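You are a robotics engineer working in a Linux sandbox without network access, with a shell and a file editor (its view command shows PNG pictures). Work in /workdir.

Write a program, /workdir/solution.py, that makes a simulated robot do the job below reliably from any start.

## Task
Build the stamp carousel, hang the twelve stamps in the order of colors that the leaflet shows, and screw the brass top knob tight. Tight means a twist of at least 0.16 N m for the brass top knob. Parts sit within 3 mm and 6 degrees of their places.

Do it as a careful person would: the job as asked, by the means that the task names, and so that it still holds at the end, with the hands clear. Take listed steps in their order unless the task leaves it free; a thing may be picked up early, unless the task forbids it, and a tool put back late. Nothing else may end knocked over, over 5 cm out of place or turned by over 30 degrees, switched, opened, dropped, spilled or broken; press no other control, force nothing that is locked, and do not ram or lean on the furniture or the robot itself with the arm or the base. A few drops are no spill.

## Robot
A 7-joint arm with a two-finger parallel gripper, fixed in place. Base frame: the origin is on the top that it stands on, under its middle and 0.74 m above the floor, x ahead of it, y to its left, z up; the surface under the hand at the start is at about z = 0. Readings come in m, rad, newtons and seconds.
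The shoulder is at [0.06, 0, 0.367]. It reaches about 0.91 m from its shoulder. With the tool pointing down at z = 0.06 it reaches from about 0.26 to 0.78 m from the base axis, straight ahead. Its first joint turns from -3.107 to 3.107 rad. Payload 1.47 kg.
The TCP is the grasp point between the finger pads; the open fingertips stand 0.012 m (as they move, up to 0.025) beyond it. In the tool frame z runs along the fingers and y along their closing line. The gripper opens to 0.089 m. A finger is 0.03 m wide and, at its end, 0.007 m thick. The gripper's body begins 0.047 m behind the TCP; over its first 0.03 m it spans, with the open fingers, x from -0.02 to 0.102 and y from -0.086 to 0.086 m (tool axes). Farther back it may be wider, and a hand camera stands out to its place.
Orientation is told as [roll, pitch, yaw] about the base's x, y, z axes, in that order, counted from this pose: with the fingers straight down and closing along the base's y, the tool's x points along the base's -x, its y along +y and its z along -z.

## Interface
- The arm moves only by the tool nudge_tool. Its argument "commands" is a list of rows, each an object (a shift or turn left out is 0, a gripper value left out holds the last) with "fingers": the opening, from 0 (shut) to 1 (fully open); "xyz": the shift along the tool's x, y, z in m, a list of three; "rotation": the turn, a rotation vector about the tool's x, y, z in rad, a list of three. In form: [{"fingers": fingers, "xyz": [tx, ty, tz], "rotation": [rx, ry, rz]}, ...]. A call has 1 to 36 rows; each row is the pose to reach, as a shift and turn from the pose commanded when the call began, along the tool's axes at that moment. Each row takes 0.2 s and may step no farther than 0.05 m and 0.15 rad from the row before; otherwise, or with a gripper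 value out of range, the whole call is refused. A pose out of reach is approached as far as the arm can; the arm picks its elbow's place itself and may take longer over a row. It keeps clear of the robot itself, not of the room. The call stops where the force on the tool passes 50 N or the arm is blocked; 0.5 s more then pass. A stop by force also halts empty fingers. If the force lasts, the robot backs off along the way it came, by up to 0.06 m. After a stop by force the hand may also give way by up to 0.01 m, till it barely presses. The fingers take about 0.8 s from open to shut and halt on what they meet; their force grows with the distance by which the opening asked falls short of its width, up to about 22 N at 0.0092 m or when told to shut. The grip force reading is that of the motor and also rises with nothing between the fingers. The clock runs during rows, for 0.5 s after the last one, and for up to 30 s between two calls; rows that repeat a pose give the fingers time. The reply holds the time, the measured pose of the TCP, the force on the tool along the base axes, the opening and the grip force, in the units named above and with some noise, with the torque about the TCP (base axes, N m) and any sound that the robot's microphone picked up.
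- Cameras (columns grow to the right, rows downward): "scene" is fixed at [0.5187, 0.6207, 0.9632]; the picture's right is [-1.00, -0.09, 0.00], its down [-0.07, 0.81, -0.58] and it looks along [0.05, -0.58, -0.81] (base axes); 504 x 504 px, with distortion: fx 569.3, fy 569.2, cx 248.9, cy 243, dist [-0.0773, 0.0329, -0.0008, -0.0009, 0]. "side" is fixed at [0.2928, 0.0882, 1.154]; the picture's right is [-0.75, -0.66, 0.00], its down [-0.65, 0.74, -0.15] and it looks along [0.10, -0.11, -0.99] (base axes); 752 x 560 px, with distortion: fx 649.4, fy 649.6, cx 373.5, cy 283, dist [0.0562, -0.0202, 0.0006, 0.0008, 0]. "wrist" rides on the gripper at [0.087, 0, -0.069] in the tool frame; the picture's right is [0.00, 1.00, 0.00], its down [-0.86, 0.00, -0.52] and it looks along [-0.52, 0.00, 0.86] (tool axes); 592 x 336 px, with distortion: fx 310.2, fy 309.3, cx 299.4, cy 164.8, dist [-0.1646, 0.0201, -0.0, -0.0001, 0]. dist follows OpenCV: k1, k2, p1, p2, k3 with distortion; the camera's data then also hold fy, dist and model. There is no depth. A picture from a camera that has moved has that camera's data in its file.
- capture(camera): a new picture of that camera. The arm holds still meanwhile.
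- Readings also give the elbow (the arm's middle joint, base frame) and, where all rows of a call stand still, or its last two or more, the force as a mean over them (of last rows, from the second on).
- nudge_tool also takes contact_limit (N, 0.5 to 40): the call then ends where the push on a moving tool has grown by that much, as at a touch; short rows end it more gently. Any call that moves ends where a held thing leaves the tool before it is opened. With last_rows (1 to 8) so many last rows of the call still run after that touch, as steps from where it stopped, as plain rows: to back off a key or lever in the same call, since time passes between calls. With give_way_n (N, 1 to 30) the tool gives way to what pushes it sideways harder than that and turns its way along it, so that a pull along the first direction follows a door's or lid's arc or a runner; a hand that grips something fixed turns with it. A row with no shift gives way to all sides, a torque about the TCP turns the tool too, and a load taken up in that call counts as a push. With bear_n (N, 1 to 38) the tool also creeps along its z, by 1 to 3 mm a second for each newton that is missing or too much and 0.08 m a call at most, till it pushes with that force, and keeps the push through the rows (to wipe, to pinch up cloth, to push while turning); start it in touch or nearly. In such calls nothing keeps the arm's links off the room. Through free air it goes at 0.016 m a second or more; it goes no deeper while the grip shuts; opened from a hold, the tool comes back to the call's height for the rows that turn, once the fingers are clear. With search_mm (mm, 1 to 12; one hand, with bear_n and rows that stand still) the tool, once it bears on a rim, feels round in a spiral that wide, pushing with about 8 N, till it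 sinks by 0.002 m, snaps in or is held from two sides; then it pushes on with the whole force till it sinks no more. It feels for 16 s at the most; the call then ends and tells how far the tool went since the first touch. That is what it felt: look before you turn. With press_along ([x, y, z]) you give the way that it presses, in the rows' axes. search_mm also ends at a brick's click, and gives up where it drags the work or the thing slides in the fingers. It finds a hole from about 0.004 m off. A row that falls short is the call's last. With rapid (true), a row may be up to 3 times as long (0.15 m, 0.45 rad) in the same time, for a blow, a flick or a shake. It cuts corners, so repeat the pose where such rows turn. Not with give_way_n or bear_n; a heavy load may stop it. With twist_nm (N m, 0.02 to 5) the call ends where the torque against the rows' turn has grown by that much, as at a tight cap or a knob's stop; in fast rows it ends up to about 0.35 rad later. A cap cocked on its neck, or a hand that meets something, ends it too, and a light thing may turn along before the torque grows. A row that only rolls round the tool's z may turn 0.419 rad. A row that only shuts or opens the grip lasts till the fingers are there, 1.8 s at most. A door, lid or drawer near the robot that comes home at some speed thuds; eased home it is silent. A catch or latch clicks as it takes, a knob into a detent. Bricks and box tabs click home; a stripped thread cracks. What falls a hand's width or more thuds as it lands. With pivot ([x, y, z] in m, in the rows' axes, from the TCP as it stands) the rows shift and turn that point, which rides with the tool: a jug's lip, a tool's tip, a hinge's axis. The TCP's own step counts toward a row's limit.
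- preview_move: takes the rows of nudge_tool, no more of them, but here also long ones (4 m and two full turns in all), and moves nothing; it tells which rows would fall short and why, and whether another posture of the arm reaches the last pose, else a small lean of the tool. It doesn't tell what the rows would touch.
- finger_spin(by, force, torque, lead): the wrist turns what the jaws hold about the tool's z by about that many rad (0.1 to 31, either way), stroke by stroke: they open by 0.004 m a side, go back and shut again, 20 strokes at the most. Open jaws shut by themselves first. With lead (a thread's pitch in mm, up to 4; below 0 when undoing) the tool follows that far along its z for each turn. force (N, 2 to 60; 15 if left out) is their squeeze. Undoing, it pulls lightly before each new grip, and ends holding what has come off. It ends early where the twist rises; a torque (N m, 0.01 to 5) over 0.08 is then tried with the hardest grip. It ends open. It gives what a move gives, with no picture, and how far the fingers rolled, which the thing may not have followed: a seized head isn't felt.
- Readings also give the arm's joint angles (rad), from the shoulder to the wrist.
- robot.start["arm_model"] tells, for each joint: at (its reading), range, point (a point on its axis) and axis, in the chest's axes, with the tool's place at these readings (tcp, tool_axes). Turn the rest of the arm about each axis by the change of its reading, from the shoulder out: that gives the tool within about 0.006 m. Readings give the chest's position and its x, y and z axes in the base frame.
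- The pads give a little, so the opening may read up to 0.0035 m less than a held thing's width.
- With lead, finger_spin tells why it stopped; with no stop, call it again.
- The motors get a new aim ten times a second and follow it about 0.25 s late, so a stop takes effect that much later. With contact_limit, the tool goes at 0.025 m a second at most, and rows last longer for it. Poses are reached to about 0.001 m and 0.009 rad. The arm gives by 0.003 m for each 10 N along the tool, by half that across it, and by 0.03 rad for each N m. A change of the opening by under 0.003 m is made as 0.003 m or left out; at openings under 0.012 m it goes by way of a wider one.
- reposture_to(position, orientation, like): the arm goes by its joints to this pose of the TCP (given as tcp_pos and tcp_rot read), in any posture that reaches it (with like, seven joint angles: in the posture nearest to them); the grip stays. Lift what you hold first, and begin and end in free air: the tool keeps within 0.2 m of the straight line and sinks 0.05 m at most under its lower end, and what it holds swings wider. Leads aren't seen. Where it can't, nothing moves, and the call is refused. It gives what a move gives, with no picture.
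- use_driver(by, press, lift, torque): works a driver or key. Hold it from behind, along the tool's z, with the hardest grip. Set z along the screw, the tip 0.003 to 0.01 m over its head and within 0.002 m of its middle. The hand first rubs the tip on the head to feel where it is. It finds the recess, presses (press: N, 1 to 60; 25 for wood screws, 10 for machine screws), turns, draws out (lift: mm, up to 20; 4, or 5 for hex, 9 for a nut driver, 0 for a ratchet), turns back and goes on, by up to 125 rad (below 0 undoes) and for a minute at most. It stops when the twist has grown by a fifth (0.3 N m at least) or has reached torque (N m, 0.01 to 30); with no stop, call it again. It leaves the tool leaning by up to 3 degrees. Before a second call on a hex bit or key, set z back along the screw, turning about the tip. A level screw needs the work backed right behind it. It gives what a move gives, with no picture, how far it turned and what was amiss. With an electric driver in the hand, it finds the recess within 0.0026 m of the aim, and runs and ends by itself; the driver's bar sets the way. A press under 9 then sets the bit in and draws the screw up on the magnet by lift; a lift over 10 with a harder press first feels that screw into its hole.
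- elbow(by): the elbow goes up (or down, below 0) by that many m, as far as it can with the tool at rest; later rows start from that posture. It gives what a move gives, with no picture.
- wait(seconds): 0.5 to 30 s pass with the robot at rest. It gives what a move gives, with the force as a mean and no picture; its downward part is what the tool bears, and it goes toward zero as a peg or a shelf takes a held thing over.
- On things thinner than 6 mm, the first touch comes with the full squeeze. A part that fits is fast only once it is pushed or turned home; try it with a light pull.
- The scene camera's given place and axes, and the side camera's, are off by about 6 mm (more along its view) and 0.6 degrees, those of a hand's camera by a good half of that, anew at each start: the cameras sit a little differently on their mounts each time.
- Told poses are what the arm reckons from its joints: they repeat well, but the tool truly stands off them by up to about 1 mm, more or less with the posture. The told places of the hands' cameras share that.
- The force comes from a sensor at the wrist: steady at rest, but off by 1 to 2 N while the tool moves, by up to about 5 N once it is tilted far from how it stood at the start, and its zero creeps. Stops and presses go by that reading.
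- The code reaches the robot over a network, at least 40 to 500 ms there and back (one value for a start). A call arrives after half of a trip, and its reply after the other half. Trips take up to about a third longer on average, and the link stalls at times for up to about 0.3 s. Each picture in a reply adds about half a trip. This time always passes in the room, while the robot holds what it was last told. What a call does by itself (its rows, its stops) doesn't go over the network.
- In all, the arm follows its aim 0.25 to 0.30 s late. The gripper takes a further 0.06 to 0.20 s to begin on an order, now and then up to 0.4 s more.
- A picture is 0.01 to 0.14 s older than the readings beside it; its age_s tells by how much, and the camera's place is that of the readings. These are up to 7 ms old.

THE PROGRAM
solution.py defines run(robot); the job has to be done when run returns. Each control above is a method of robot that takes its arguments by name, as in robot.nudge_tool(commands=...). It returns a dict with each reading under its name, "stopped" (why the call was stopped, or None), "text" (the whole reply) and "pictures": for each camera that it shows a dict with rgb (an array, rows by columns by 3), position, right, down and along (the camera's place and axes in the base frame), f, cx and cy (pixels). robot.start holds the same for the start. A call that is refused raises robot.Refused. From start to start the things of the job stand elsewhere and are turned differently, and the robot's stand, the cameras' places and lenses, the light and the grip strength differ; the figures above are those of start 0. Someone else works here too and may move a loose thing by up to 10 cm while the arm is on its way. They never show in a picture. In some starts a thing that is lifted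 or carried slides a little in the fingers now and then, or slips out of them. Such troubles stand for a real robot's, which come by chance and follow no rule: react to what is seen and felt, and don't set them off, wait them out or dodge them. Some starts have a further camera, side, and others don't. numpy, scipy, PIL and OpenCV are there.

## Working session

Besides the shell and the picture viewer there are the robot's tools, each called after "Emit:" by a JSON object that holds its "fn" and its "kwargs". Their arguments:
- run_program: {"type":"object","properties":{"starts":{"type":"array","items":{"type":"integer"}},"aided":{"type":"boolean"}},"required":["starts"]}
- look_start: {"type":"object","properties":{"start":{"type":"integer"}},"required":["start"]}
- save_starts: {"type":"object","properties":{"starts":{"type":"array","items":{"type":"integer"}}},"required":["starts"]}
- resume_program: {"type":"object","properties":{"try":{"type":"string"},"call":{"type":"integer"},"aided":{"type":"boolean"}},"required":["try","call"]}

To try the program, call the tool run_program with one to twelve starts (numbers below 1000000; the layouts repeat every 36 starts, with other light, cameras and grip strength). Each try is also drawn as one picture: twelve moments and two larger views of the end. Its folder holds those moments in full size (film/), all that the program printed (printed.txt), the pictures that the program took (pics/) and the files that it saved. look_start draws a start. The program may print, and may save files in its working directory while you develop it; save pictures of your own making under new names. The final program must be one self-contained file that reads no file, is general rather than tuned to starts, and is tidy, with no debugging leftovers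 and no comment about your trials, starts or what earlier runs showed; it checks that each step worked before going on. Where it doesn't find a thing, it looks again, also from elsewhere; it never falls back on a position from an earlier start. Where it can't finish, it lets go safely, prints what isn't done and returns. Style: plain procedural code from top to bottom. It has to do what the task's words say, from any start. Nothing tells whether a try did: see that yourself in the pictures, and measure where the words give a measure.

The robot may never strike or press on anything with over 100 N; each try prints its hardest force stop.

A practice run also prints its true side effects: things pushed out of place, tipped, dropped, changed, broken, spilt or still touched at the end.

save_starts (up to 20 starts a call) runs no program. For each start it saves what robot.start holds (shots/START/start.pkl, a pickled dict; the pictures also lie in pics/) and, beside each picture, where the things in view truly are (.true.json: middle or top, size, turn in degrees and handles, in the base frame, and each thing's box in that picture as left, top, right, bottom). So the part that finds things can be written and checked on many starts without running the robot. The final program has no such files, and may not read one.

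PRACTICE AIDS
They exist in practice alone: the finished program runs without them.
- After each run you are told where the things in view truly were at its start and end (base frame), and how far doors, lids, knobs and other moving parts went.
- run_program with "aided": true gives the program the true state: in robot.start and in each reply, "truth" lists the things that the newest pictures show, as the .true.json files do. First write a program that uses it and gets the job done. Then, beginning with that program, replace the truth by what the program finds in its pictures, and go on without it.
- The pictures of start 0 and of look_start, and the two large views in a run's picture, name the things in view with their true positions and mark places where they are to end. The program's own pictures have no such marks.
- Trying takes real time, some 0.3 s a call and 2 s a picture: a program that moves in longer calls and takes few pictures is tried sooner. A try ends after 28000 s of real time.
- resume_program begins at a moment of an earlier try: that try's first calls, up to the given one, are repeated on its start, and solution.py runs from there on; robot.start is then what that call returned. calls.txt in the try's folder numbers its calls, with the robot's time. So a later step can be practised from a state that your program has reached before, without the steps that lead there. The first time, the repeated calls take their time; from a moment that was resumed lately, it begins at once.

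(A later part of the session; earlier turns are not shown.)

```bash
cd /workdir && cat src/g_looking.py
```

```text
# ---------------------------------------------------------------- looking round

def screened(target, eye):
    """How far what is on the rod reaches into the line of sight to a place on the table."""
    crossings = [(thing, target + (eye - target) * (thing['p'][2] - target[2]) / (eye[2] - target[2]))
                 for thing in things_at('stand')]
    return sum(max(RADII[thing['kind']] + 0.05 - np.linalg.norm(crossing - thing['p']), 0)
               for thing, crossing in crossings if target[2] < 0.06)


def look_at(robot, target, yaw, slant=0.5, distance=0.31, earlier=()):
    """A picture of a place, about towards the yaw and apart from earlier views; None if there is no room for one."""
    held = holding()
    # A held rack hides the middle of the picture, so the place is then seen past its side.
    sides = (-0.85, 0.85) if held is not None and held['kind'] in RACKS else (0,)
    plans = [{'cost': abs(change) + 8 * farther + abs(flatter), 'opening': FULL_OPENING,
              'poses': [aimed(target + side * (distance + farther) * heading(yaw + change + np.pi / 2),
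                              yaw + change, slant + flatter, distance + farther)]}
             for change in np.arange(-12, 12) * np.pi / 12 for farther in (0, 0.05, 0.12)
             for flatter in (0, 0.25, 0.5) for side in sides]
    for plan in plans:
        p, R = plan['poses'][0]
        eye = p + R @ state['told']['p']
        nearness = sum(max(0.11 - np.linalg.norm(eye - camera_of(view)[0]), 0) for view in earlier)
        plan['cost'] += 0.5 * np.linalg.norm(p - state['p']) + 30 * nearness + 40 * screened(target, eye)
    plan = best_plan([plan for plan in plans if cramp(*plan['poses'][0]) == 0], obstacles(), held)
    if plan is None or not try_travel(robot, *plan['poses'][0], FULL_OPENING if held is None else None):
        return None
    return look(robot)


def look_twice(robot, target, rolls=(-1.1, -2.5), **options):
    """Pictures of a place from two sides."""
    views = []
    for roll in sorted(rolls, key=lambda roll: abs(roll - here_in_arm()[3])):
        view = look_at(robot, target, azimuth(target) + roll, earlier=views, **options)
        views += [] if view is None else [view]
    return views


def arrange():
    """Puts what is on the carousel where the stand and the racks' turns say that it is."""
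    for thing in things_at('stand'):
        thing['p'] = state['stand']['p'] * (1, 1, 0) + thing['seat'] * UP
    for stamp in things_at('rack'):
        stamp.update(p=hanging_place(stamp['rack'], slot_angle(stamp)), R=np.eye(3))


def slot_angle(stamp):
    return yaw_of(stamp['rack']) + stamp['slot'] * pitch_of(stamp['rack']['kind'])


def hanging_place(rack, angle):
    return rack['p'] + RACKS[rack['kind']][3] * heading(angle) + (DISC - HEAD_UNDERSIDE) * UP


def carried():
    return [in_world(held) for held in things_at('hand')]


def carousel():
    """The stand with all that is on it, as one body."""
    return together(state['stand'], things_at('stand', 'rack'))


def find_stand(robot, attempt):
    """Looks for the stand round its last place, farther with each attempt; tells whether it is found."""
    stand = state['stand']
    stand['where'] = 'lost'
    views = look_twice(robot, stand['p'] + 0.08 * UP, (-0.1 - attempt, -1.5 - attempt), distance=0.33)
    turns = np.arange(-3, 3) * np.pi / 24 if things_at('stand') else (0.0,)
    if things_at('rack'):
        turns = np.arange(-np.pi, np.pi, np.pi / 24)
    found = candidates(views, carousel(), 0.08 + 0.04 * attempt, 0.006, 4, turns, others=carried())
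    fit(views, found, FLAT_TURNING, carried(), reaches=(6, 4, 3, 2, 1.5))
    best = max(found, key=lambda thing: thing['match'])
    if best['match'] > 0.45:
        for thing in things_at('stand'):
            thing['R'] = best['R'] @ stand['R'].T @ thing['R']
        stand.update(p=best['p'], where='table')
        arrange()
    return stand['where'] == 'table'


def measure_rod(robot, views=None):
    """Takes the stand's place from two near pictures of its rod, and gives them; seeks the stand if it has gone."""
    stand = state['stand']
    for attempt in range(4):
        if (attempt > 0 or stand['where'] == 'lost') and not find_stand(robot, attempt):
            continue
        if attempt > 0 or views is None:
            views = look_twice(robot, stand['p'] + 0.17 * UP, distance=0.23)
        found = settle(views, carousel(), carried(), 0.008)
        if found['match'] > 0.45:
            stand['p'] = found['p']
            arrange()
            fit(views, [stand], FLAT, things_at('stand', 'rack') + carried(), reaches=(3, 2, 1.5, 1.5))
            state['rod seen'] = found['match'], stand['match'], stand['p'] - found['p'], stand['p']
            arrange()
            return views
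    raise RuntimeError("the stand can't be found")


def has_stayed(robot):
    """Whether the stand is seen where it is believed to be, from one side or else from another."""
    stand, views = state['stand'], []
    for roll in (-1.4, -0.6):
        view = look_at(robot, stand['p'] + 0.11 * UP, azimuth(stand['p']) + roll, 1.0, 0.27, views)
        if view is not None:
            views.append(view)
            found = settle([view], carousel(), carried(), 0.003)
            state[str(roll) + ' stand seen'] = found['match'], found['p'] - stand['p']
            if found['match'] > 0.4 and np.linalg.norm(found['p'] - stand['p']) < 0.003:
                return True
    return False


def likely_stands(views, place, span):
    """Places within the arm's working range where the views seem to show the stand, best first."""
    found = candidates(views, make_thing('stand', place), span, 0.008, 8)
    return [stand for stand in found if 0.22 < radius_of(stand['p']) < 0.68] or found


def look_round(robot):
    """Finds the stand and the leaflet, and gives four pictures, all round, from over the stand."""
    pictures = robot.start['pictures']
    views = [fixed_view(pictures[name]) for name in pictures if name != 'wrist']
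    views.append(hand_view(pictures['wrist'], state['told'], state['mount'], state['reply']['gripper_width']))
    line(robot, [*state['p'][:2], HIGHEST_HAND])
    place = likely_stands(views, [0.35, 0, 0], 0.55)[0]['p']
    for attempt in range(4):
        views = []
        for roll in np.radians([-45, -135, -225, -315])[::(-1) ** attempt]:
            travel(robot, place + HIGHEST_HAND * UP, posture(azimuth(place) + roll, 0.17 + 0.05 * attempt),
                   FULL_OPENING)
            views.append(look(robot))
        stand = likely_stands(views[1:], place, 0.4)[0]
        calibrate(views[1:], [stand])
        if is_seen(stand):
            place = stand['p']
            state['leaflet'] = find_leaflet(views, place)
            if state['leaflet'] is not None:
                state['stand'] = dict(stand, where='table')
                return views
        state['mount'].update(state['told'])
    raise RuntimeError("the stand and the leaflet can't be found")


STOCK = {'large rack': 1, 'small rack': 1, 'dish': 1, 'stamp': 12, 'long sleeve': 2, 'knob': 1, 'short sleeve': 1}


def take_stock(views, kinds):
    """Notes all loose parts of these kinds that the views show."""
    state['things'] = []
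    for kind in kinds:
        found = discover(views, kind, state['stand']['p'], 0.55, STOCK[kind], in_sight())
        state['things'] += [dict(thing, name=kind, where='table') for thing in found if is_on_the_table(thing['p'])]


def is_on_the_table(place, overhang=0.15):
    """Whether a place lies between the leaflet and the robot, give or take an overhang, and not in the robot's foot."""
    leaflet = state['leaflet']
    x, y, _ = (place - leaflet['p']) @ leaflet['R']
    front = (ARM_AXIS - leaflet['p']) @ leaflet['R'][:, 1]
    return front - overhang < y < (0 if abs(x) < 0.2 else 0.17) and radius_of(place) > 0.11


def survey(robot):
    """Finds all parts, and where the hand camera truly sits."""
    wide = look_round(robot)
    take_stock(wide, ('large rack', 'small rack', 'dish', 'stamp'))
    groups = [[thing['p'] for thing in state['things'] if (thing['kind'] == 'stamp') == stamps]
              for stamps in (False, True)]
    near = []
    for group, rolls in zip(groups, ((-5.5, -1.1), (-1.5, -2.8))):
        if group:
            near += look_twice(robot, np.mean(group, 0), rolls)
    rod = measure_rod(robot)
    calibrate(wide + near + rod, [state['stand']] + [thing for thing in state['things'] if thing['kind'] != 'dish'])
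    state['mount']['slack'] = 6
    fit(rod, [state['stand']], FLAT)
    fit(wide + near + rod, [state['leaflet']], FLAT_TURNING)
    take_stock(wide + near, STOCK)
    for thing in state['things']:
        if thing['kind'] == 'stamp':
            thing['colour'] = head_colour(near + rod, thing)
    state['things'] = [thing for thing in state['things'] if thing.get('colour', 0) is not None]
    for kind, count in STOCK.items():
        for _ in range(count - sum(thing['kind'] == kind for thing in state['things'])):
            state['things'].append(dict(make_thing(kind, state['stand']['p']), name=kind, where='lost'))
            hunt(robot, state['things'][-1])
    state['homes'] = [dict(thing) for thing in state['things']]


def read_leaflet(robot):
    """Gives each stamp the rack and the slot that the leaflet's drawing from above shows for its colour."""
    leaflet = state['leaflet']
    stamps = [thing for thing in state['things'] if thing['kind'] == 'stamp']
    heads = np.array([stamp['colour'] for stamp in stamps])
    for aside, distance in ((-0.9, 0.25), (-0.5, 0.3), (-1.2, 0.28)):
        view = look_at(robot, on_sheet(leaflet, *np.array(PLAN_PLACE)),
                       yaw_of(leaflet) + np.pi / 2 + aside, 0.62, distance)
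        picture = None if view is None else plan_picture(view, leaflet)
        if picture is not None:
            dots = plan_colours(picture)
            gaps = colour_gaps(dots - dots.mean(0), heads - heads.mean(0))
            places, order = linear_sum_assignment(gaps ** 2)
            if gaps[places, order].max() < 0.45:
                for place, k in zip(places, order):
                    rack = part('large rack' if place < 8 else 'small rack')
                    stamps[k].update(rack=rack, slot=place % 8,
                                     name=f"stamp for slot {place % 8 + 1} of the {rack['name']}")
                return
    raise RuntimeError("the order of the colours can't be read")


def part(kind):
    return next(thing for thing in state['things'] if thing['kind'] == kind)


def recognise(views, found, wanted):
    """The part that a stray is: the wanted one or, by its colour, another stamp that has gone; else None."""
    if found['kind'] != 'stamp':
        return wanted
    colour = head_colour(views, found, in_sight())
    if colour is None:
        return None
    wanted.setdefault('colour', colour)
    gone = [thing for thing in things_at('lost', 'table') if 'colour' in thing
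            and (thing['where'] == 'lost' or not is_seen(settle(views, thing, in_sight())))]
    gaps = colour_gaps([colour], [thing['colour'] for thing in gone])[0]
    state['colour seen'] = gaps.min(), gone[np.argmin(gaps)]['name']
    return gone[np.argmin(gaps)] if gaps.min() < found['match'] - 0.15 else None


def hunt(robot, thing):
    """Looks for a part that isn't where it was, standing or fallen: first there, then farther and farther round."""
    thing['where'] = 'lost'
    last, tried = middle_of(thing) * (1, 1, 0), []
    rings = [(0, 1), (0.2, 6), (0.42, 10), (0.65, 14)]
    for place in [last + radius * heading(2 * np.pi * k / count) for radius, count in rings for k in range(count)]:
        at_hand = radius_of(place) < 0.9 and abs(wrap(azimuth(place) - azimuth(state['stand']['p']))) < 1.5
        if np.any(place != last) and not (at_hand and is_on_the_table(place, 0.05)):
            continue
        guesses = [guess for view in look_twice(robot, place, distance=0.34)
                   for guess in spot_strays(view, thing['kind'], place, in_sight())]
        for guess in sorted(guesses, key=lambda guess: -guess['match'])[:4]:
            times_tried = sum(gap_across(guess, other) < 0.02 for other in tried)
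            if not is_on_the_table(guess['p']) or times_tried >= 1 + (guess['match'] > 0.55):
                continue
            close = look_twice(robot, middle_of(guess), ((-1.1, -2.5), (-0.4, -3.4))[len(tried) % 2], distance=0.24)
            tried.append(guess)
            found = pin_down(close, guess, in_sight()) if len(close) == 2 else None
            state[str(len(tried)) + ' stray seen'] = (guess, guess['match']) + (() if found is None else (found, found['match'], found['R'][:, 2]))
            owner = None if found is None else recognise(close, found, thing)
            if owner is not None:
                owner.update(p=found['p'], R=found['R'], where='table')
            if owner is thing:
                return
    raise RuntimeError(f"the {thing['name']} can't be found")
```

```bash
cd /workdir && cat src/c_vision.py
```

```text
# ---------------------------------------------------------------- pictures

def nearest_rotation(matrix):
    u, _, v = np.linalg.svd(np.array(matrix, float))
    return u @ v


def told_camera(picture):
    """The place of a picture's camera and its axes (right, down, along) as columns."""
    axes = nearest_rotation([picture['right'], picture['down'], picture['along']]).T
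    return np.array(picture['position'], float), axes


def finger_hulls(opening):
    """Convex blocks, in the tool frame, that cover what the hand camera sees of the fingers."""
    tip = fingertip(opening)
    blocks = []
    for side in (-1, 1):
        inner = opening / 2
        pad = np.vstack([box_corners((-0.015, 0.015), side * np.array([inner, inner + 0.007]), [tip]),
                         box_corners((-0.015, 0.015), side * np.array([inner, inner + 0.014]),
                                     [tip - 0.010, tip - 0.045])])
        knuckle = box_corners((-0.015, 0.016), side * np.array([inner + 0.002, inner + 0.028]),
                              [tip - 0.037, tip - 0.06])
        blocks += [pad, knuckle]
    return blocks


def fingertip(opening):
    """How far the fingertips stand beyond the TCP."""
    return 0.025 - 0.013 * (opening / 0.089) ** 3


def develop(picture, focal, size):
    """Turns a picture into an undistorted view with the given focal length and size."""
    lens = np.array([[picture['f'], 0, picture['cx']], [0, picture.get('fy', picture['f']), picture['cy']], [0, 0, 1]])
    centre = np.array(size) / 2
    ideal = np.array([[focal, 0, centre[0]], [0, focal, centre[1]], [0, 0, 1]])
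    map_x, map_y = cv2.initUndistortRectifyMap(lens, np.array(picture.get('dist', np.zeros(5)), float), None, ideal,
                                               size, cv2.CV_32FC1)
    rgb = np.asarray(picture['rgb'], np.float32)
    rows, columns = rgb.shape[:2]
    image = np.clip(cv2.remap(rgb, map_x, map_y, cv2.INTER_CUBIC, borderMode=cv2.BORDER_REPLICATE), 0, 255)
    inside = (map_x > 3) & (map_x < columns - 4) & (map_y > 3) & (map_y < rows - 4)
    tone = cv2.GaussianBlur(np.sqrt(image / np.percentile(rgb, 75) + 0.03), (0, 0), 0.7).astype(np.float32)
    return {'rgb': image.round().astype(np.uint8), 'tone': tone, 'free': inside, 'focal': focal, 'centre': centre}


def fixed_view(picture):
    place, axes = told_camera(picture)
    view = develop(picture, picture['f'], np.shape(picture['rgb'])[1::-1])
    return dict(view, tool_p=np.zeros(3), tool_R=np.eye(3), mount={'p': place, 'R': axes})


def hand_view(picture, told, mount, opening):
    """A view from the hand camera, with the fingers masked; told is the mount that the picture's data assume."""
    place, axes = told_camera(picture)
    tool_R = axes @ told['R'].T
    view = dict(develop(picture, 310.0, (760, 420)), tool_p=place - tool_R @ told['p'], tool_R=tool_R, mount=mount)
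    fingers = np.zeros(view['free'].shape, np.uint8)
    for block in finger_hulls(opening):
        cv2.fillConvexPoly(fingers, cv2.convexHull(project(in_hand(view), block).astype(np.int32)), 1)
    view['free'] &= cv2.dilate(fingers, np.ones((2 * mount['slack'] + 1,) * 2, np.uint8)) == 0
    return view


def in_hand(view):
    """The same view with the tool frame as its world."""
    return dict(view, tool_p=np.zeros(3), tool_R=np.eye(3))


def camera_of(view):
    return view['tool_p'] + view['tool_R'] @ view['mount']['p'], view['tool_R'] @ view['mount']['R']


def project(view, points):
    place, axes = camera_of(view)
    local = (points - place) @ axes
    return view['centre'] + view['focal'] * local[..., :2] / np.maximum(local[..., 2:], 1e-3)


def sample(image, pixels, outside=0):
    """Bilinear samples at an array of pixels (rows by columns by 2)."""
    return cv2.remap(image, pixels.astype(np.float32), None, cv2.INTER_LINEAR, borderValue=(outside,) * 3)


def is_free(view, pixels):
    rows, columns = view['free'].shape
    u, v = np.round(pixels[..., 0]).astype(int), np.round(pixels[..., 1]).astype(int)
    within = (u >= 0) & (u < columns) & (v >= 0) & (v < rows)
    return within & view['free'][np.clip(v, 0, rows - 1), np.clip(u, 0, columns - 1)]


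# ---------------------------------------------------------------- outlines

def hull_indices(pixels):
    return cv2.convexHull(pixels.astype(np.float32), returnPoints=False).ravel()


def covered(pixels, hull, margin):
    """Which pixels lie in a convex polygon or within the margin of it."""
    if len(hull) < 3:
        return np.zeros(len(pixels), bool)
    side = np.roll(hull, -1, 0) - hull
    outward = np.c_[side[:, 1], -side[:, 0]] / (np.linalg.norm(side, axis=1)[:, None] + 1e-9)
    return (pixels @ outward.T - (hull * outward).sum(1)).max(1) < margin


def along_polygon(view, corners, spacing):
    """Evenly spread points on a closed polygon, with the side that each lies on and its normal in the picture."""
    pixels = project(view, corners)
    side = np.roll(pixels, -1, 0) - pixels
    length = np.linalg.norm(side, axis=1) + 1e-9
    ends = np.cumsum(length)
    count = int(np.clip(ends[-1] / spacing, 10, 400 / spacing))
    marks = (np.arange(count) + 0.5) * ends[-1] / count
    index = np.searchsorted(ends, marks)
    share = 1 - (ends[index] - marks) / length[index]
    points = corners[index] + share[:, None] * (np.roll(corners, -1, 0) - corners)[index]
    return points, index, np.c_[side[index, 1], -side[index, 0]] / length[index, None]


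def hidden(view, points, thing):
    """Which points a thing hides in a view."""
    place, axes = camera_of(view)
    meshes = MESHES['stand'][1:] if thing['kind'] == 'stand' else list(MESHES[thing['kind']])
    if thing['kind'] in RACKS:
        meshes.append(np.vstack([DISCS[thing['kind']], DISCS[thing['kind']] + DISC * UP]))
    pixels, behind = project(view, points), np.zeros(len(points), bool)
    for mesh in meshes:
        corners = thing['p'] + mesh @ thing['R'].T
        nearest = ((corners - place) @ axes[:, 2]).min()
        hull = project(view, corners)
        if nearest > 0.01 and np.all(hull.max(0) > pixels.min(0)) and np.all(hull.min(0) < pixels.max(0)):
            behind |= (covered(pixels, hull[hull_indices(hull)], 2.0) & ((points - place) @ axes[:, 2] > nearest)
                       & (points[:, 2] < corners[:, 2].max()))
    return behind


def own_outline(view, thing, spacing):
    """Points of a thing that make edges in a view, and the edges' normals in the picture."""
    place, axes = camera_of(view)
    eye = (place - thing['p']) @ thing['R']
    meshes = MESHES[thing['kind']]
    pieces, hulls = [], []
    for mesh in meshes:
        corners = thing['p'] + mesh @ thing['R'].T
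        pixels = project(view, corners)
        order = hull_indices(pixels)
        hulls.append(pixels[order])
        flat = np.ptp(mesh[:, 2]) == 0
        if len(order) < 3 or (flat and eye[2] < mesh[0, 2] + 0.008) or ((corners - place) @ axes[:, 2]).min() < 0.02:
            pieces.append((np.zeros((0, 3)), np.zeros((0, 2))))
        else:
            pieces.append(along_polygon(view, corners[order], spacing)[::2])
    gaps = [abs(eye[2] - mesh[:, 2].mean()) for mesh in meshes]
    if thing['kind'] in RACKS:
        disc = DISCS[thing['kind']] + DISC * UP
        points, index, normals = along_polygon(view, thing['p'] + disc @ thing['R'].T, spacing / 2)
        wall = np.cross(np.roll(disc, -1, 0) - disc, UP)
        facing = (wall * (eye - disc)).sum(1) / np.linalg.norm(wall, axis=1) / abs(eye[2])
        clean = facing[index] < 0.12
        pieces.append((points[clean], normals[clean]))
        gaps.append(np.inf)
    kept = []
    for k, (points, normals) in enumerate(pieces):
        pixels = project(view, points)
        keep = np.ones(len(points), bool)
        for j, hull in enumerate(hulls):
            if gaps[j] < gaps[k] and np.ptp(meshes[j][:, 2]) > 0:
                keep &= ~covered(pixels, hull, 1.5)
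        kept.append((points[keep], normals[keep]))
    return np.vstack([k[0] for k in kept]), np.vstack([k[1] for k in kept])


def together(thing, riders):
    """A copy of a thing that is sought as one body with other things."""
    return dict(thing, riders=[dict(rider, p=(rider['p'] - thing['p']) @ thing['R'], R=thing['R'].T @ rider['R'])
                               for rider in riders])


def outline(view, thing, others=(), spacing=2.0):
    """The outline of a thing and its riders, as far as they and the other things don't hide it."""
    group = [thing] + [dict(rider, p=thing['p'] + thing['R'] @ rider['p'], R=thing['R'] @ rider['R'])
                       for rider in thing.get('riders', ())]
    pieces = [own_outline(view, member, spacing) for member in group]
    points, normals = np.vstack([piece[0] for piece in pieces]), np.vstack([piece[1] for piece in pieces])
    owners = np.concatenate([np.full(len(piece[0]), k) for k, piece in enumerate(pieces)])
    for k, other in enumerate(group + [other for other in others if other is not thing]):
        if (owners != k).any() and np.linalg.norm((other['p'] - thing['p'])[:2]) < 0.3:
            keep = (owners == k) | ~hidden(view, points, other)
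            points, normals, owners = points[keep], normals[keep], owners[keep]
    return points, normals


# ---------------------------------------------------------------- fitting outlines to edges

def edge_offsets(view, pixels, normals, reach):
    """For each pixel, how far along its normal the best edge lies, and how clear that edge is (0 to 1)."""
    steps = np.arange(-reach - 1, reach + 1.01, 0.5)
    tangents = np.c_[-normals[:, 1], normals[:, 0]]
    lines = pixels[:, None] + steps[None, :, None] * normals[:, None]
    profile = sum(sample(view['tone'], lines + shift * tangents[:, None]) for shift in (-1, 0, 1)) / 3
    across = (sample(view['tone'], lines + tangents[:, None])
              - sample(view['tone'], lines - tangents[:, None]))[:, 1:-1] / 2
    slope = np.linalg.norm(profile[:, 2:] - profile[:, :-2], axis=2)
    left, middle, right = slope[:, :-2], slope[:, 1:-1], slope[:, 2:]
    aligned = middle > 1.5 * np.linalg.norm(across, axis=2)[:, 1:-1]
    clearness = middle ** 2 / (middle ** 2 + 0.025 ** 2) * ((middle >= left) & (middle > right) & aligned)
    best = np.argmax(clearness * middle ** 0.25 * np.exp(-0.5 * (steps[2:-2] / reach) ** 2), 1)
    pick = np.arange(len(pixels)), best
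    bend = np.minimum(left[pick] - 2 * middle[pick] + right[pick], -1e-6)
    return steps[2:-2][best] + np.clip(0.25 * (left[pick] - right[pick]) / bend, -0.5, 0.5), clearness[pick]


def edge_pairs(view, thing, others, reach):
    """Pairs a thing's outline with the edges near it: points in the thing's own frame, and where they are seen."""
    points, normals = outline(view, thing, others)
    pixels = project(view, points)
    seen = is_free(view, pixels)
    points, normals, pixels = points[seen], normals[seen], pixels[seen]
    offsets, clearness = edge_offsets(view, pixels, normals, reach) if len(points) else (np.zeros(0), np.zeros(0))
    return {'view': view, 'own': (points - thing['p']) @ thing['R'], 'normals': normals, 'clearness': clearness,
            'offsets': offsets, 'seen': pixels + offsets[:, None] * normals}


def adjust(things, pairs, leeway, moved, tolerance):
    """One least-squares step on the things' poses and the camera's mount, in units of their leeway."""
    normal, right = np.eye(len(leeway)), -moved
    for k, thing in enumerate(things):
        columns = np.r_[6 * k:6 * k + 6, len(leeway) - 6:len(leeway)]
        for pair in pairs[k]:
            mount, normals = pair['view']['mount'], pair['normals']
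            arms = pair['own'] @ thing['R'].T
            offsets = ((pair['seen'] - project(pair['view'], thing['p'] + arms)) * normals).sum(1)
            place, axes = camera_of(pair['view'])
            local = (thing['p'] + arms - place) @ axes
            in_depth = -(normals * local[:, :2]).sum(1) / local[:, 2]
            slope = pair['view']['focal'] * np.c_[normals, in_depth] / local[:, 2:]
            world = slope @ axes.T
            slopes = np.c_[world, np.cross(arms, world), -slope, -np.cross(local, slope)] * leeway[columns]
            weighted = slopes.T * pair['clearness'] / (1 + (offsets / tolerance) ** 2)
            normal[np.ix_(columns, columns)] += weighted @ slopes
            right[columns] += weighted @ offsets
    step = np.linalg.solve(normal, right)
    changes = (step * leeway).reshape(-1, 6)
    for thing, change in zip(things, changes):
        thing['p'] = thing['p'] + change[:3]
        thing['R'] = turn(change[3:]) @ thing['R']
    if changes[-1].any():
        mount['p'] = mount['p'] + mount['R'] @ changes[-1, :3]
        mount['R'] = mount['R'] @ turn(changes[-1, 3:])
    return moved + step


def fit(views, things, freedom, others=(), mount_freedom=np.zeros(6), reaches=(4, 3, 2, 2, 1.5, 1.5)):
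    """Moves things, and the camera on its mount if asked, till their outlines lie on the edges in the views.

    freedom gives the leeway of a thing along and about x, y and z. Each thing gets 'shown', the share of
    its outline that is in view, and 'match', the share of that which lies on edges."""
    leeway = np.r_[np.tile(freedom, len(things)), mount_freedom]
    moved = np.zeros(len(leeway))
    for reach in reaches:
        pairs = [[edge_pairs(view, thing, others, reach) for view in views] for thing in things]
        for _ in range(2):
            moved = adjust(things, pairs, leeway, moved, 0.4 * reach)
    for thing, found in zip(things, pairs):
        hits = np.concatenate([pair['clearness'] * (np.abs(pair['offsets']) < 1.1) for pair in found])
        thing['match'] = hits.sum() / max(len(hits), 25)
        thing['shown'] = len(hits) / max(sum(len(own_outline(view, thing, 2.0)[0]) for view in views), 1)


# ---------------------------------------------------------------- searching for things

def edge_field(view, blur):
    """The edge direction at each pixel as a doubled angle, longer for clearer edges; stored as 128 + 100 times it."""
    if ('field', blur) not in view:
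        tone = cv2.GaussianBlur(view['tone'], (0, 0), 0.6 * blur)
        gx, gy = cv2.Sobel(tone, -1, 1, 0, scale=blur / 8), cv2.Sobel(tone, -1, 0, 1, scale=blur / 8)
        xx, xy, yy = (gx * gx).sum(2), (gx * gy).sum(2), (gy * gy).sum(2)
        power = xx + yy
        floor = 0.02 ** 2 + 0.3 * cv2.dilate(power, np.ones((2 * int(blur) + 3,) * 2, np.uint8))
        field = np.dstack([1.3 * (xx - yy) / (power + floor), 2.6 * xy / (power + floor), np.ones_like(xx)])
        view['field', blur] = np.clip(100 * field * view['free'][..., None] + 128.5, 0, 255).astype(np.uint8)
    return view['field', blur]


def scan(views, thing, shifts, step, others):
    """How well a thing's outline lies on edges when it is moved by each of the shifts."""
    total, weight = np.zeros(len(shifts)), np.zeros(len(shifts))
    for view in views:
        place, axes = camera_of(view)
        ends = thing['p'] + np.outer([0, HEIGHTS[thing['kind']]], thing['R'][:, 2])
        depth = np.mean((ends - place) @ axes[:, 2])
        if depth < 0.03 or np.all(np.abs(project(view, ends) / view['centre'] - 1).max(1) > 1.3 + 12 * step / depth):
            continue
        blur = min(2 ** (np.round(2 * np.log2(max(0.6 * step * view['focal'] / depth, 1))) / 2), 8)
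        points, normals = outline(view, thing, others, 6.0)
        if len(points) < 6:
            continue
        found = (sample(edge_field(view, blur), project(view, points + shifts[:, None]), 128) - np.float32(128)) / 100
        total += (found[..., 0] @ (normals[:, 0] ** 2 - normals[:, 1] ** 2)
                  + found[..., 1] @ (2 * normals[:, 0] * normals[:, 1])) / len(points)
        weight += found[..., 2].mean(1)
    return total / (weight + 0.25)


def square(half, step):
    line = np.arange(-round(half / step), round(half / step) + 1) * step
    return np.array([(x, y, 0.0) for x in line for y in line])


def candidates(views, thing, span, step, count, turns=(0.0,), known=(), others=(), berth=1.0):
    """The most likely poses of a thing within a span of where it is, best first.

    Places on known things are left out, but only those within the berth of their middles."""
    tile = min(span, 12 * step)
    shifts = square(tile, step)
    found = []
    for middle in square(np.ceil((span - tile) / (2 * tile) - 0.01) * 2 * tile, 2 * tile):
        if np.linalg.norm(middle) > span + tile:
            continue
        places = middle_of(thing) + middle + shifts
        taken = sum(np.linalg.norm((places - middle_of(other))[:, :2], axis=1) < min(RADII[other['kind']], berth)
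                    for other in known)
        for angle in turns:
            R = turn(UP * angle) @ thing['R']
            trial = dict(thing, R=R, p=middle_of(thing) + middle - HEIGHTS[thing['kind']] / 2 * R[:, 2])
            scores = scan(views, trial, shifts, step, others) - taken
            for _ in range(min(count, 4)):
                best = np.argmax(scores)
                found.append(dict(trial, p=trial['p'] + shifts[best], score=scores[best]))
                scores[np.linalg.norm(shifts - shifts[best], axis=1) < 0.02] = -1
    chosen = []
    for trial in sorted(found, key=lambda f: -f['score']):
        if len(chosen) < count and all(np.linalg.norm(middle_of(trial) - middle_of(c)) > 0.015 for c in chosen):
            chosen.append(trial)
    return chosen


FLAT = np.array([0.02, 0.02, 0, 0, 0, 0])
FLAT_TURNING = np.array([0.02, 0.02, 0, 0, 0, 0.2])
FALLEN = np.array([0.02, 0.02, 0.0003, 0.01, 0.01, 0.2])
ANYHOW = np.array([0.01, 0.01, 0.01, 0.1, 0.1, 0.2])


def freedom_of(thing):
    if not is_upright(thing):
        return FALLEN
    return FLAT_TURNING if thing['kind'] in RACKS else FLAT


def settle(views, thing, others=(), span=0.004):
    """A copy of a thing, fitted to the views near where it is believed to be."""
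    others = [other for other in others if other is not thing]
    turns = (0.0,) if is_upright(thing) else np.linspace(-0.3, 0.3, 7)
    if thing['kind'] in RACKS:
        turns = np.arange(-0.5, 0.5, 0.05 / pitch_of(thing['kind'])) * pitch_of(thing['kind'])
    step = 0.001 if span < 0.013 and len(turns) == 1 else 0.002
    trials = [dict(thing)] + candidates(views, thing, span, step, 1, turns, others=others)
    fit(views, trials, freedom_of(thing), others)
    return max(trials, key=lambda trial: trial['match'])


MOUNT_LEEWAY = np.array([0.003, 0.003, 0.005, 0.006, 0.006, 0.006])


def calibrate(views, things):
    """Finds where the hand camera truly sits, as that place from which all views agree on the things."""
    pairs = []
    for thing in things:
        others = [other for other in things if other is not thing]
        copies = [settle([view], thing, others, 0.012) for view in views]
        pairs.append([edge_pairs(view, copy, others, 1.5) for view, copy in zip(views, copies) if copy['match'] > 0.5])
    leeway = np.r_[np.tile(FLAT, len(things)), MOUNT_LEEWAY]
    moved = np.zeros(len(leeway))
    for tolerance in (8, 6, 4, 2, 1, 1):
        moved = adjust(things, pairs, leeway, moved, tolerance)
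    fit(views, things, FLAT, things, MOUNT_LEEWAY, (2, 1.5, 1.5))
```

```bash
cd /workdir && cat src/d_finding.py src/e_motion.py
```

```text
LEAST_MATCH = dict({kind: 0.55 for kind in SLICES}, stamp=0.45)
# A round part on its side: how far its axis is turned from the vertical, and the height of its foot's middle.
ON_ITS_SIDE = {'stamp': (1.67, 0.0156), 'long sleeve': (np.pi / 2, 0.01),
               'short sleeve': (np.pi / 2, 0.01), 'knob': (np.pi / 2, 0.014)}
WIDE_REACHES = (8, 6, 5, 4, 3, 2, 2, 1.5, 1.5)


def is_seen(thing):
    return thing['match'] > LEAST_MATCH[thing['kind']]


def turns_of(thing):
    if abs(thing['R'][2, 2]) < 0.99:
        return np.arange(0, 2 * np.pi, np.pi / 12)
    return np.arange(0, pitch_of(thing['kind']), 0.13) if thing['kind'] in RACKS else (0.0,)


def grid_step(kind):
    return 0.006 if RADII[kind] > 0.05 else 0.004


def discover(views, kind, centre, span, count, known):
    """Up to so many parts of a kind that stand on the trays within a span of the centre, apart from known things."""
    guess = make_thing(kind, [centre[0], centre[1], TRAY_FLOOR])
    found = candidates(views, guess, span, grid_step(kind), count + 4, turns_of(guess), known)
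    for thing in found:
        fit(views, [thing], freedom_of(thing), known)
    accepted = []
    for thing in sorted(filter(is_seen, found), key=lambda t: -t['match'] - t['score']):
        if all(gap_across(thing, other) > 0.8 * (RADII[kind] + RADII[other['kind']])
               for other in accepted + list(known)):
            accepted.append(thing)
    return accepted[:count]


def ways_to_rest(kind, place):
    """A part as it may have come to rest at a place: upright, on its side or, if it is flat, leaning on something."""
    ways = [make_thing(kind, place)]
    if kind in ON_ITS_SIDE:
        tilt, height = ON_ITS_SIDE[kind]
        R = turn([0, tilt, 0])
        ways.append({'kind': kind, 'p': place + height * UP - HEIGHTS[kind] / 2 * R[0, 2] * heading(0), 'R': R})
    else:
        rises = {tilt: RADII[kind] * np.sin(tilt) for tilt in (0.3, 0.6, 0.9, 1.15)}
        ways += [{'kind': kind, 'p': place + rise * UP, 'R': turn([0, tilt, 0])}
                 for tilt, rise in rises.items() if rise < 0.036]
    if kind == 'knob':
        ways.append({'kind': kind, 'p': place + HEIGHTS[kind] * UP, 'R': turn([0, np.pi, 0])})
    return ways


def spot_strays(view, kind, centre, known):
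    """The places where one view seems to show a stray part of a kind, in any way to rest, clearest first."""
    found = []
    for guess in ways_to_rest(kind, np.array([centre[0], centre[1], TRAY_FLOOR])):
        found += candidates([view], guess, 0.2, grid_step(kind), 8, turns_of(guess), known, berth=0.012)
    for thing in found:
        leeway = np.maximum(freedom_of(thing), (0, 0, 0.001, 0.03, 0.03, 0)) if kind in ON_ITS_SIDE else ANYHOW
        fit([view], [thing], leeway, known, reaches=(4, 3, 2, 2, 1.5, 1.5) if kind in ON_ITS_SIDE else WIDE_REACHES)
    return sorted((thing for thing in found if thing['match'] > 0.44 and thing['shown'] > 0.4),
                  key=lambda t: -t['match'])


def pin_down(views, guess, known):
    """The stray part that two near views show by a guess, however high and slanted it rests; None if they show none."""
    kind, level, askew = guess['kind'], [], []
    for floor in (0.0, TRAY_FLOOR, 0.012, 0.024):
        for way in ways_to_rest(kind, middle_of(guess) * (1, 1, 0) + floor * UP):
            found = candidates(views, way, 0.036, grid_step(kind) * 0.75, 2, turns_of(way), known, berth=0.012)
            level += [dict(thing, doubt=0.0) for thing in found if floor <= TRAY_FLOOR]
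            askew += [dict(thing, doubt=0.05) for thing in found if floor > 0]
    for thing in level + askew:
        fit(views, [thing], ANYHOW if thing['doubt'] else freedom_of(thing), known, reaches=WIDE_REACHES)
    found = [thing for thing in level + askew if is_seen(thing) and thing['shown'] > 0.4
             and not any(runs_into(thing, other) for other in known)
             and (thing['p'][2] + SURFACES[kind] @ thing['R'][2]).min() > -0.004]
    return max(found, key=lambda thing: thing['match'] * thing['shown'] ** 0.5 - thing['doubt'], default=None)


# ---------------------------------------------------------------- colours

def head_colour(views, stamp, others=()):
    """The logarithm of a stamp head's colour; None if no view shows it clear of the other things."""
    colours = []
    for view in views:
        points = stamp['p'] + 0.046 * stamp['R'][:, 2] + square(0.005, 0.001) @ camera_of(view)[1].T
        pixels = project(view, points)
        if is_free(view, pixels).all() and not any(hidden(view, points, other).any() for other in others):
            colours.append(np.median(sample(view['rgb'], pixels[None])[0], 0))
    return np.log(np.median(colours, 0) + 12) if colours else None


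def colour_gaps(first, second):
    """How unlike each of the first colours is to each of the second; brightness counts less than hue."""
    gaps = np.array(first)[:, None] - np.array(second)[None]
    return np.linalg.norm(gaps - 0.65 * gaps.mean(2, keepdims=True), axis=2)


# ---------------------------------------------------------------- the leaflet

def on_sheet(leaflet, x, y):
    """Points of the leaflet's sheet, counted from the middle of its lower edge."""
    axes = leaflet['R'] @ SHEET_LEAN
    return leaflet['p'] + x[..., None] * axes[:, 0] + y[..., None] * axes[:, 1]


def drawn_panels(views, leaflet):
    """How much darker the middles of a sheet's twelve panels are than their sides."""
    x, y = np.meshgrid(np.linspace(-0.15, 0.15, 4), np.linspace(0.045, 0.215, 3))
    dx, dy = np.meshgrid(np.r_[-0.046, -0.042, np.linspace(-0.02, 0.02, 5), 0.042, 0.046], np.linspace(-0.02, 0.02, 5))
    points = on_sheet(leaflet, x.reshape(-1, 1) + dx.ravel(), y.reshape(-1, 1) + dy.ravel())
    middle = np.abs(dx.ravel()) < 0.03
    contrasts = []
    for view in views:
        pixels = project(view, points)
        tones = sample(view['tone'], pixels).min(2)[is_free(view, pixels).all(1)]
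        if len(tones):
            contrasts += list(np.clip(np.percentile(tones[:, ~middle], 25, axis=1) - tones[:, middle].mean(1),
                                      -0.05, 0.1))
    return sum(contrasts) / (len(contrasts) + 6) / 0.1


def find_leaflet(views, centre):
    """The leaflet, standing anywhere about the centre with its face to the robot's side; None if it isn't seen."""
    guess = make_thing('leaflet', centre, np.arctan2(centre[1], centre[0]) - np.pi / 2)
    found = candidates(views, guess, 0.5, 0.016, 30, np.arange(-2.0, 2.0, 0.07))
    for leaflet in found:
        fit(views, [leaflet], FLAT_TURNING, reaches=(12, 8, 6, 4, 3, 2))
        leaflet['score'] = leaflet['match'] * drawn_panels(views, leaflet)
    best = max(found, key=lambda leaflet: leaflet['score'])
    return best if best['score'] > 0.12 else None


PLAN_PLACE, PLAN_RADIUS = (0.151, 0.047), 70


def plan_picture(view, leaflet):
    """The leaflet's round drawing from above, seen square-on at two pixels a millimetre; None if it isn't seen."""
    x, y = np.meshgrid(np.arange(-150, 151) / 2000, np.arange(150, -151, -1) / 2000)
    pixels = project(view, on_sheet(leaflet, PLAN_PLACE[0] + x, PLAN_PLACE[1] + y))
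    sheet = sample(view['rgb'], pixels).astype(np.float32)
    distance = np.hypot(*np.mgrid[-80:81, -80:81]) / PLAN_RADIUS
    rings = np.array([(170, 120, 40), (25, 25, 25), (110, 110, 110), (210, 210, 210)], np.float32)
    pattern = cv2.GaussianBlur(rings[np.searchsorted([0.175, 0.46, 1.0], distance)], (0, 0), 2)
    likeness = cv2.matchTemplate(sheet, pattern, cv2.TM_CCOEFF_NORMED)
    row, column = np.unravel_index(np.argmax(likeness), likeness.shape)
    window = np.s_[row:row + 161, column:column + 161]
    if likeness.max() < 0.6 or not is_free(view, pixels[window][distance < 0.9]).all():
        return None
    return sheet[window]


def plan_colours(picture):
    """The colours in the drawing, counter-clockwise: eight on the large rack, then four on the small one."""
    spots = [(k * np.pi / 4, 0.79) for k in range(8)] + [(k * np.pi / 2, 0.53) for k in range(4)]
    middles = np.array([80 + PLAN_RADIUS * radius * np.array([np.sin(angle), np.cos(angle)])
                        for angle, radius in spots])
    return np.log(np.median(sample(picture, middles[:, None] + square(3, 1)[:, :2]), 1) + 12)
# ---------------------------------------------------------------- moving the arm

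TOOL_DOWN = np.diag([-1.0, 1.0, -1.0])
ARM_AXIS = np.array([0.06, 0.0, 0.0])
FULL_OPENING = 0.089
# For each part: its width in the fingers, their opening round it, the lowest height on it that they may reach,
# and the lean of the hand that suits its place.
GRIPS = {
    'long sleeve': (0.020, 0.038, 0.020, 0.63), 'short sleeve': (0.020, 0.038, 0.008, 0.1),
    'large rack': (0.028, 0.046, 0.005, 0.68), 'small rack': (0.028, 0.046, 0.005, 0.58),
    'dish': (0.018, 0.034, 0.010, 0.0), 'knob': (0.028, 0.046, 0.004, 0.0), 'stamp': (0.0234, 0.040, 0.0385, 0.2),
}
state = {}


def posture(yaw, lean=0.0):
    """Tool axes with the hand camera looking towards the yaw; a lean swings the fingers that way."""
    return turn(UP * yaw) @ turn([0, -lean, 0]) @ TOOL_DOWN


def azimuth(point):
    return np.arctan2(point[1] - ARM_AXIS[1], point[0] - ARM_AXIS[0])


def radius_of(point):
    return np.linalg.norm((point - ARM_AXIS)[:2])


def note(reply):
    state['reply'] = reply
    state['p'] = np.array(reply['tcp_pos'], float)
    state['R'] = Rotation.from_euler('xyz', reply['tcp_rot']).as_matrix() @ TOOL_DOWN
    return reply


def to_arm(p, R):
    """A tool pose as azimuth, radius, height, roll against the arm's plane, and two tilts."""
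    local = turn(-UP * azimuth(p)) @ R
    hinge = np.cross(-UP, local[:, 2])
    tilt = hinge * np.arccos(np.clip(-local[2, 2], -1, 1)) / (np.linalg.norm(hinge) + 1e-12)
    level = turn(-tilt) @ local
    roll = np.arctan2(-level[1, 0], -level[0, 0]) % (2 * np.pi) - 2 * np.pi
    return np.array([azimuth(p), radius_of(p), p[2], roll, tilt[0], tilt[1]])


def from_arm(c):
    return (ARM_AXIS + c[1] * heading(c[0]) + c[2] * UP,
            turn(UP * c[0]) @ turn([c[4], c[5], 0]) @ posture(c[3]))


def here_in_arm():
    """The present pose in arm terms, with the roll counted on the side where the last joint is."""
    c = to_arm(state['p'], state['R'])
    by_joint = -np.pi - state['reply']['joint angles'][6]
    c[3] = by_joint + wrap(c[3] - by_joint)
    return c


def rows_for(poses, opening=None):
    rows = [{'xyz': [float(v) for v in state['R'].T @ (p - state['p'])],
             'rotation': [float(v) for v in Rotation.from_matrix(state['R'].T @ R).as_rotvec()]} for p, R in poses]
    if opening is not None:
        for row in rows:
            row['fingers'] = float(np.clip(opening / FULL_OPENING, 0, 1))
    return rows


def holding():
    return next((thing for thing in state['things'] if thing['where'] == 'hand'), None)


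def in_world(held):
    """A held thing's pose is kept in the tool frame; this gives a copy of it in the base frame."""
    return dict(held, p=state['p'] + state['R'] @ held['p'], R=state['R'] @ held['R'])


def check_grip():
    held = holding()
    if held is not None and state['reply']['gripper_width'] < 0.6 * GRIPS[held['kind']][0]:
        held.update(in_world(held), where='lost')
        raise RuntimeError(f"the {held['name']} slipped out of the fingers")


def follow(robot, poses, opening=None, **options):
    """Goes through poses that lie at most a row apart; tells whether it got to the last one."""
    for first in range(0, len(poses), 36):
        part = poses[first:first + 36]
        note(robot.nudge_tool(commands=rows_for(part, opening), **options))
        check_grip()
        if state['reply']['stopped'] or np.linalg.norm(state['p'] - part[-1][0]) > 0.004:
            return False
    return True


def spaced(curve, step, legs=1):
    """Poses along a curve (a function of 0 to 1), close enough for rows, with a gentle start and end."""
    marks = np.linspace(0, 1, 8 * legs + 1)
    probe = [curve(s) for s in marks]
    cost = [max(np.linalg.norm(b[0] - a[0]) / step, Rotation.from_matrix(a[1].T @ b[1]).magnitude() / 0.135, 1e-6)
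            for a, b in zip(probe, probe[1:])]
    ends = np.r_[0, np.cumsum(cost)]
    count = int(np.ceil(ends[-1]))
    strides = np.r_[0.5, np.ones(count - 1), 0.5] if count > 2 else np.ones(count)
    return [curve(s) for s in np.interp(np.cumsum(strides) / strides.sum() * ends[-1], ends, marks)]


def straight(start, end, step):
    spin = Rotation.from_matrix(end[1] @ start[1].T).as_rotvec()
    return spaced(lambda s: (start[0] + s * (end[0] - start[0]), turn(s * spin) @ start[1]), step)


def through(stations, step):
    """Poses along a path whose stations are given in arm terms."""
    marks = np.linspace(0, 1, len(stations))
    return spaced(lambda s: from_arm([np.interp(s, marks, column) for column in np.transpose(stations)]),
                  step, len(stations) - 1)


def line(robot, p, R=None, step=0.03, **options):
    """Moves the tool along a straight line."""
    goal = np.array(p, float), state['R'] if R is None else R
    return follow(robot, straight((state['p'], state['R']), goal, step), **options)


def set_fingers(robot, opening):
    return note(robot.nudge_tool(commands=[{'fingers': opening / FULL_OPENING}]))['gripper_width']


def start_up(robot):
    """Notes the first readings and where the hand camera is told to sit on the tool."""
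    state.clear()
    note(robot.start)
    place, axes = told_camera(robot.start['pictures']['wrist'])
    state['told'] = {'p': state['R'].T @ (place - state['p']), 'R': state['R'].T @ axes}
    state['mount'] = dict(state['told'], slack=10)
    state.update(things=[], homes=[], blocked=[], stand=None, leaflet=None, tight=False)


def look(robot):
    """Takes a picture with the hand camera."""
    picture = robot.capture(camera='wrist')['pictures']['wrist']
    return hand_view(picture, state['told'], state['mount'], state['reply']['gripper_width'])


def aimed(target, yaw, slant, distance):
    """The tool pose whose camera looks at a target towards the yaw, slanted from the vertical, from a distance."""
    R = posture(yaw, slant + 0.1 - np.arccos(state['told']['R'][2, 2]))
    place = target + distance * (np.cos(slant) * UP - np.sin(slant) * heading(yaw))
    return place - R @ state['told']['p'], R
```

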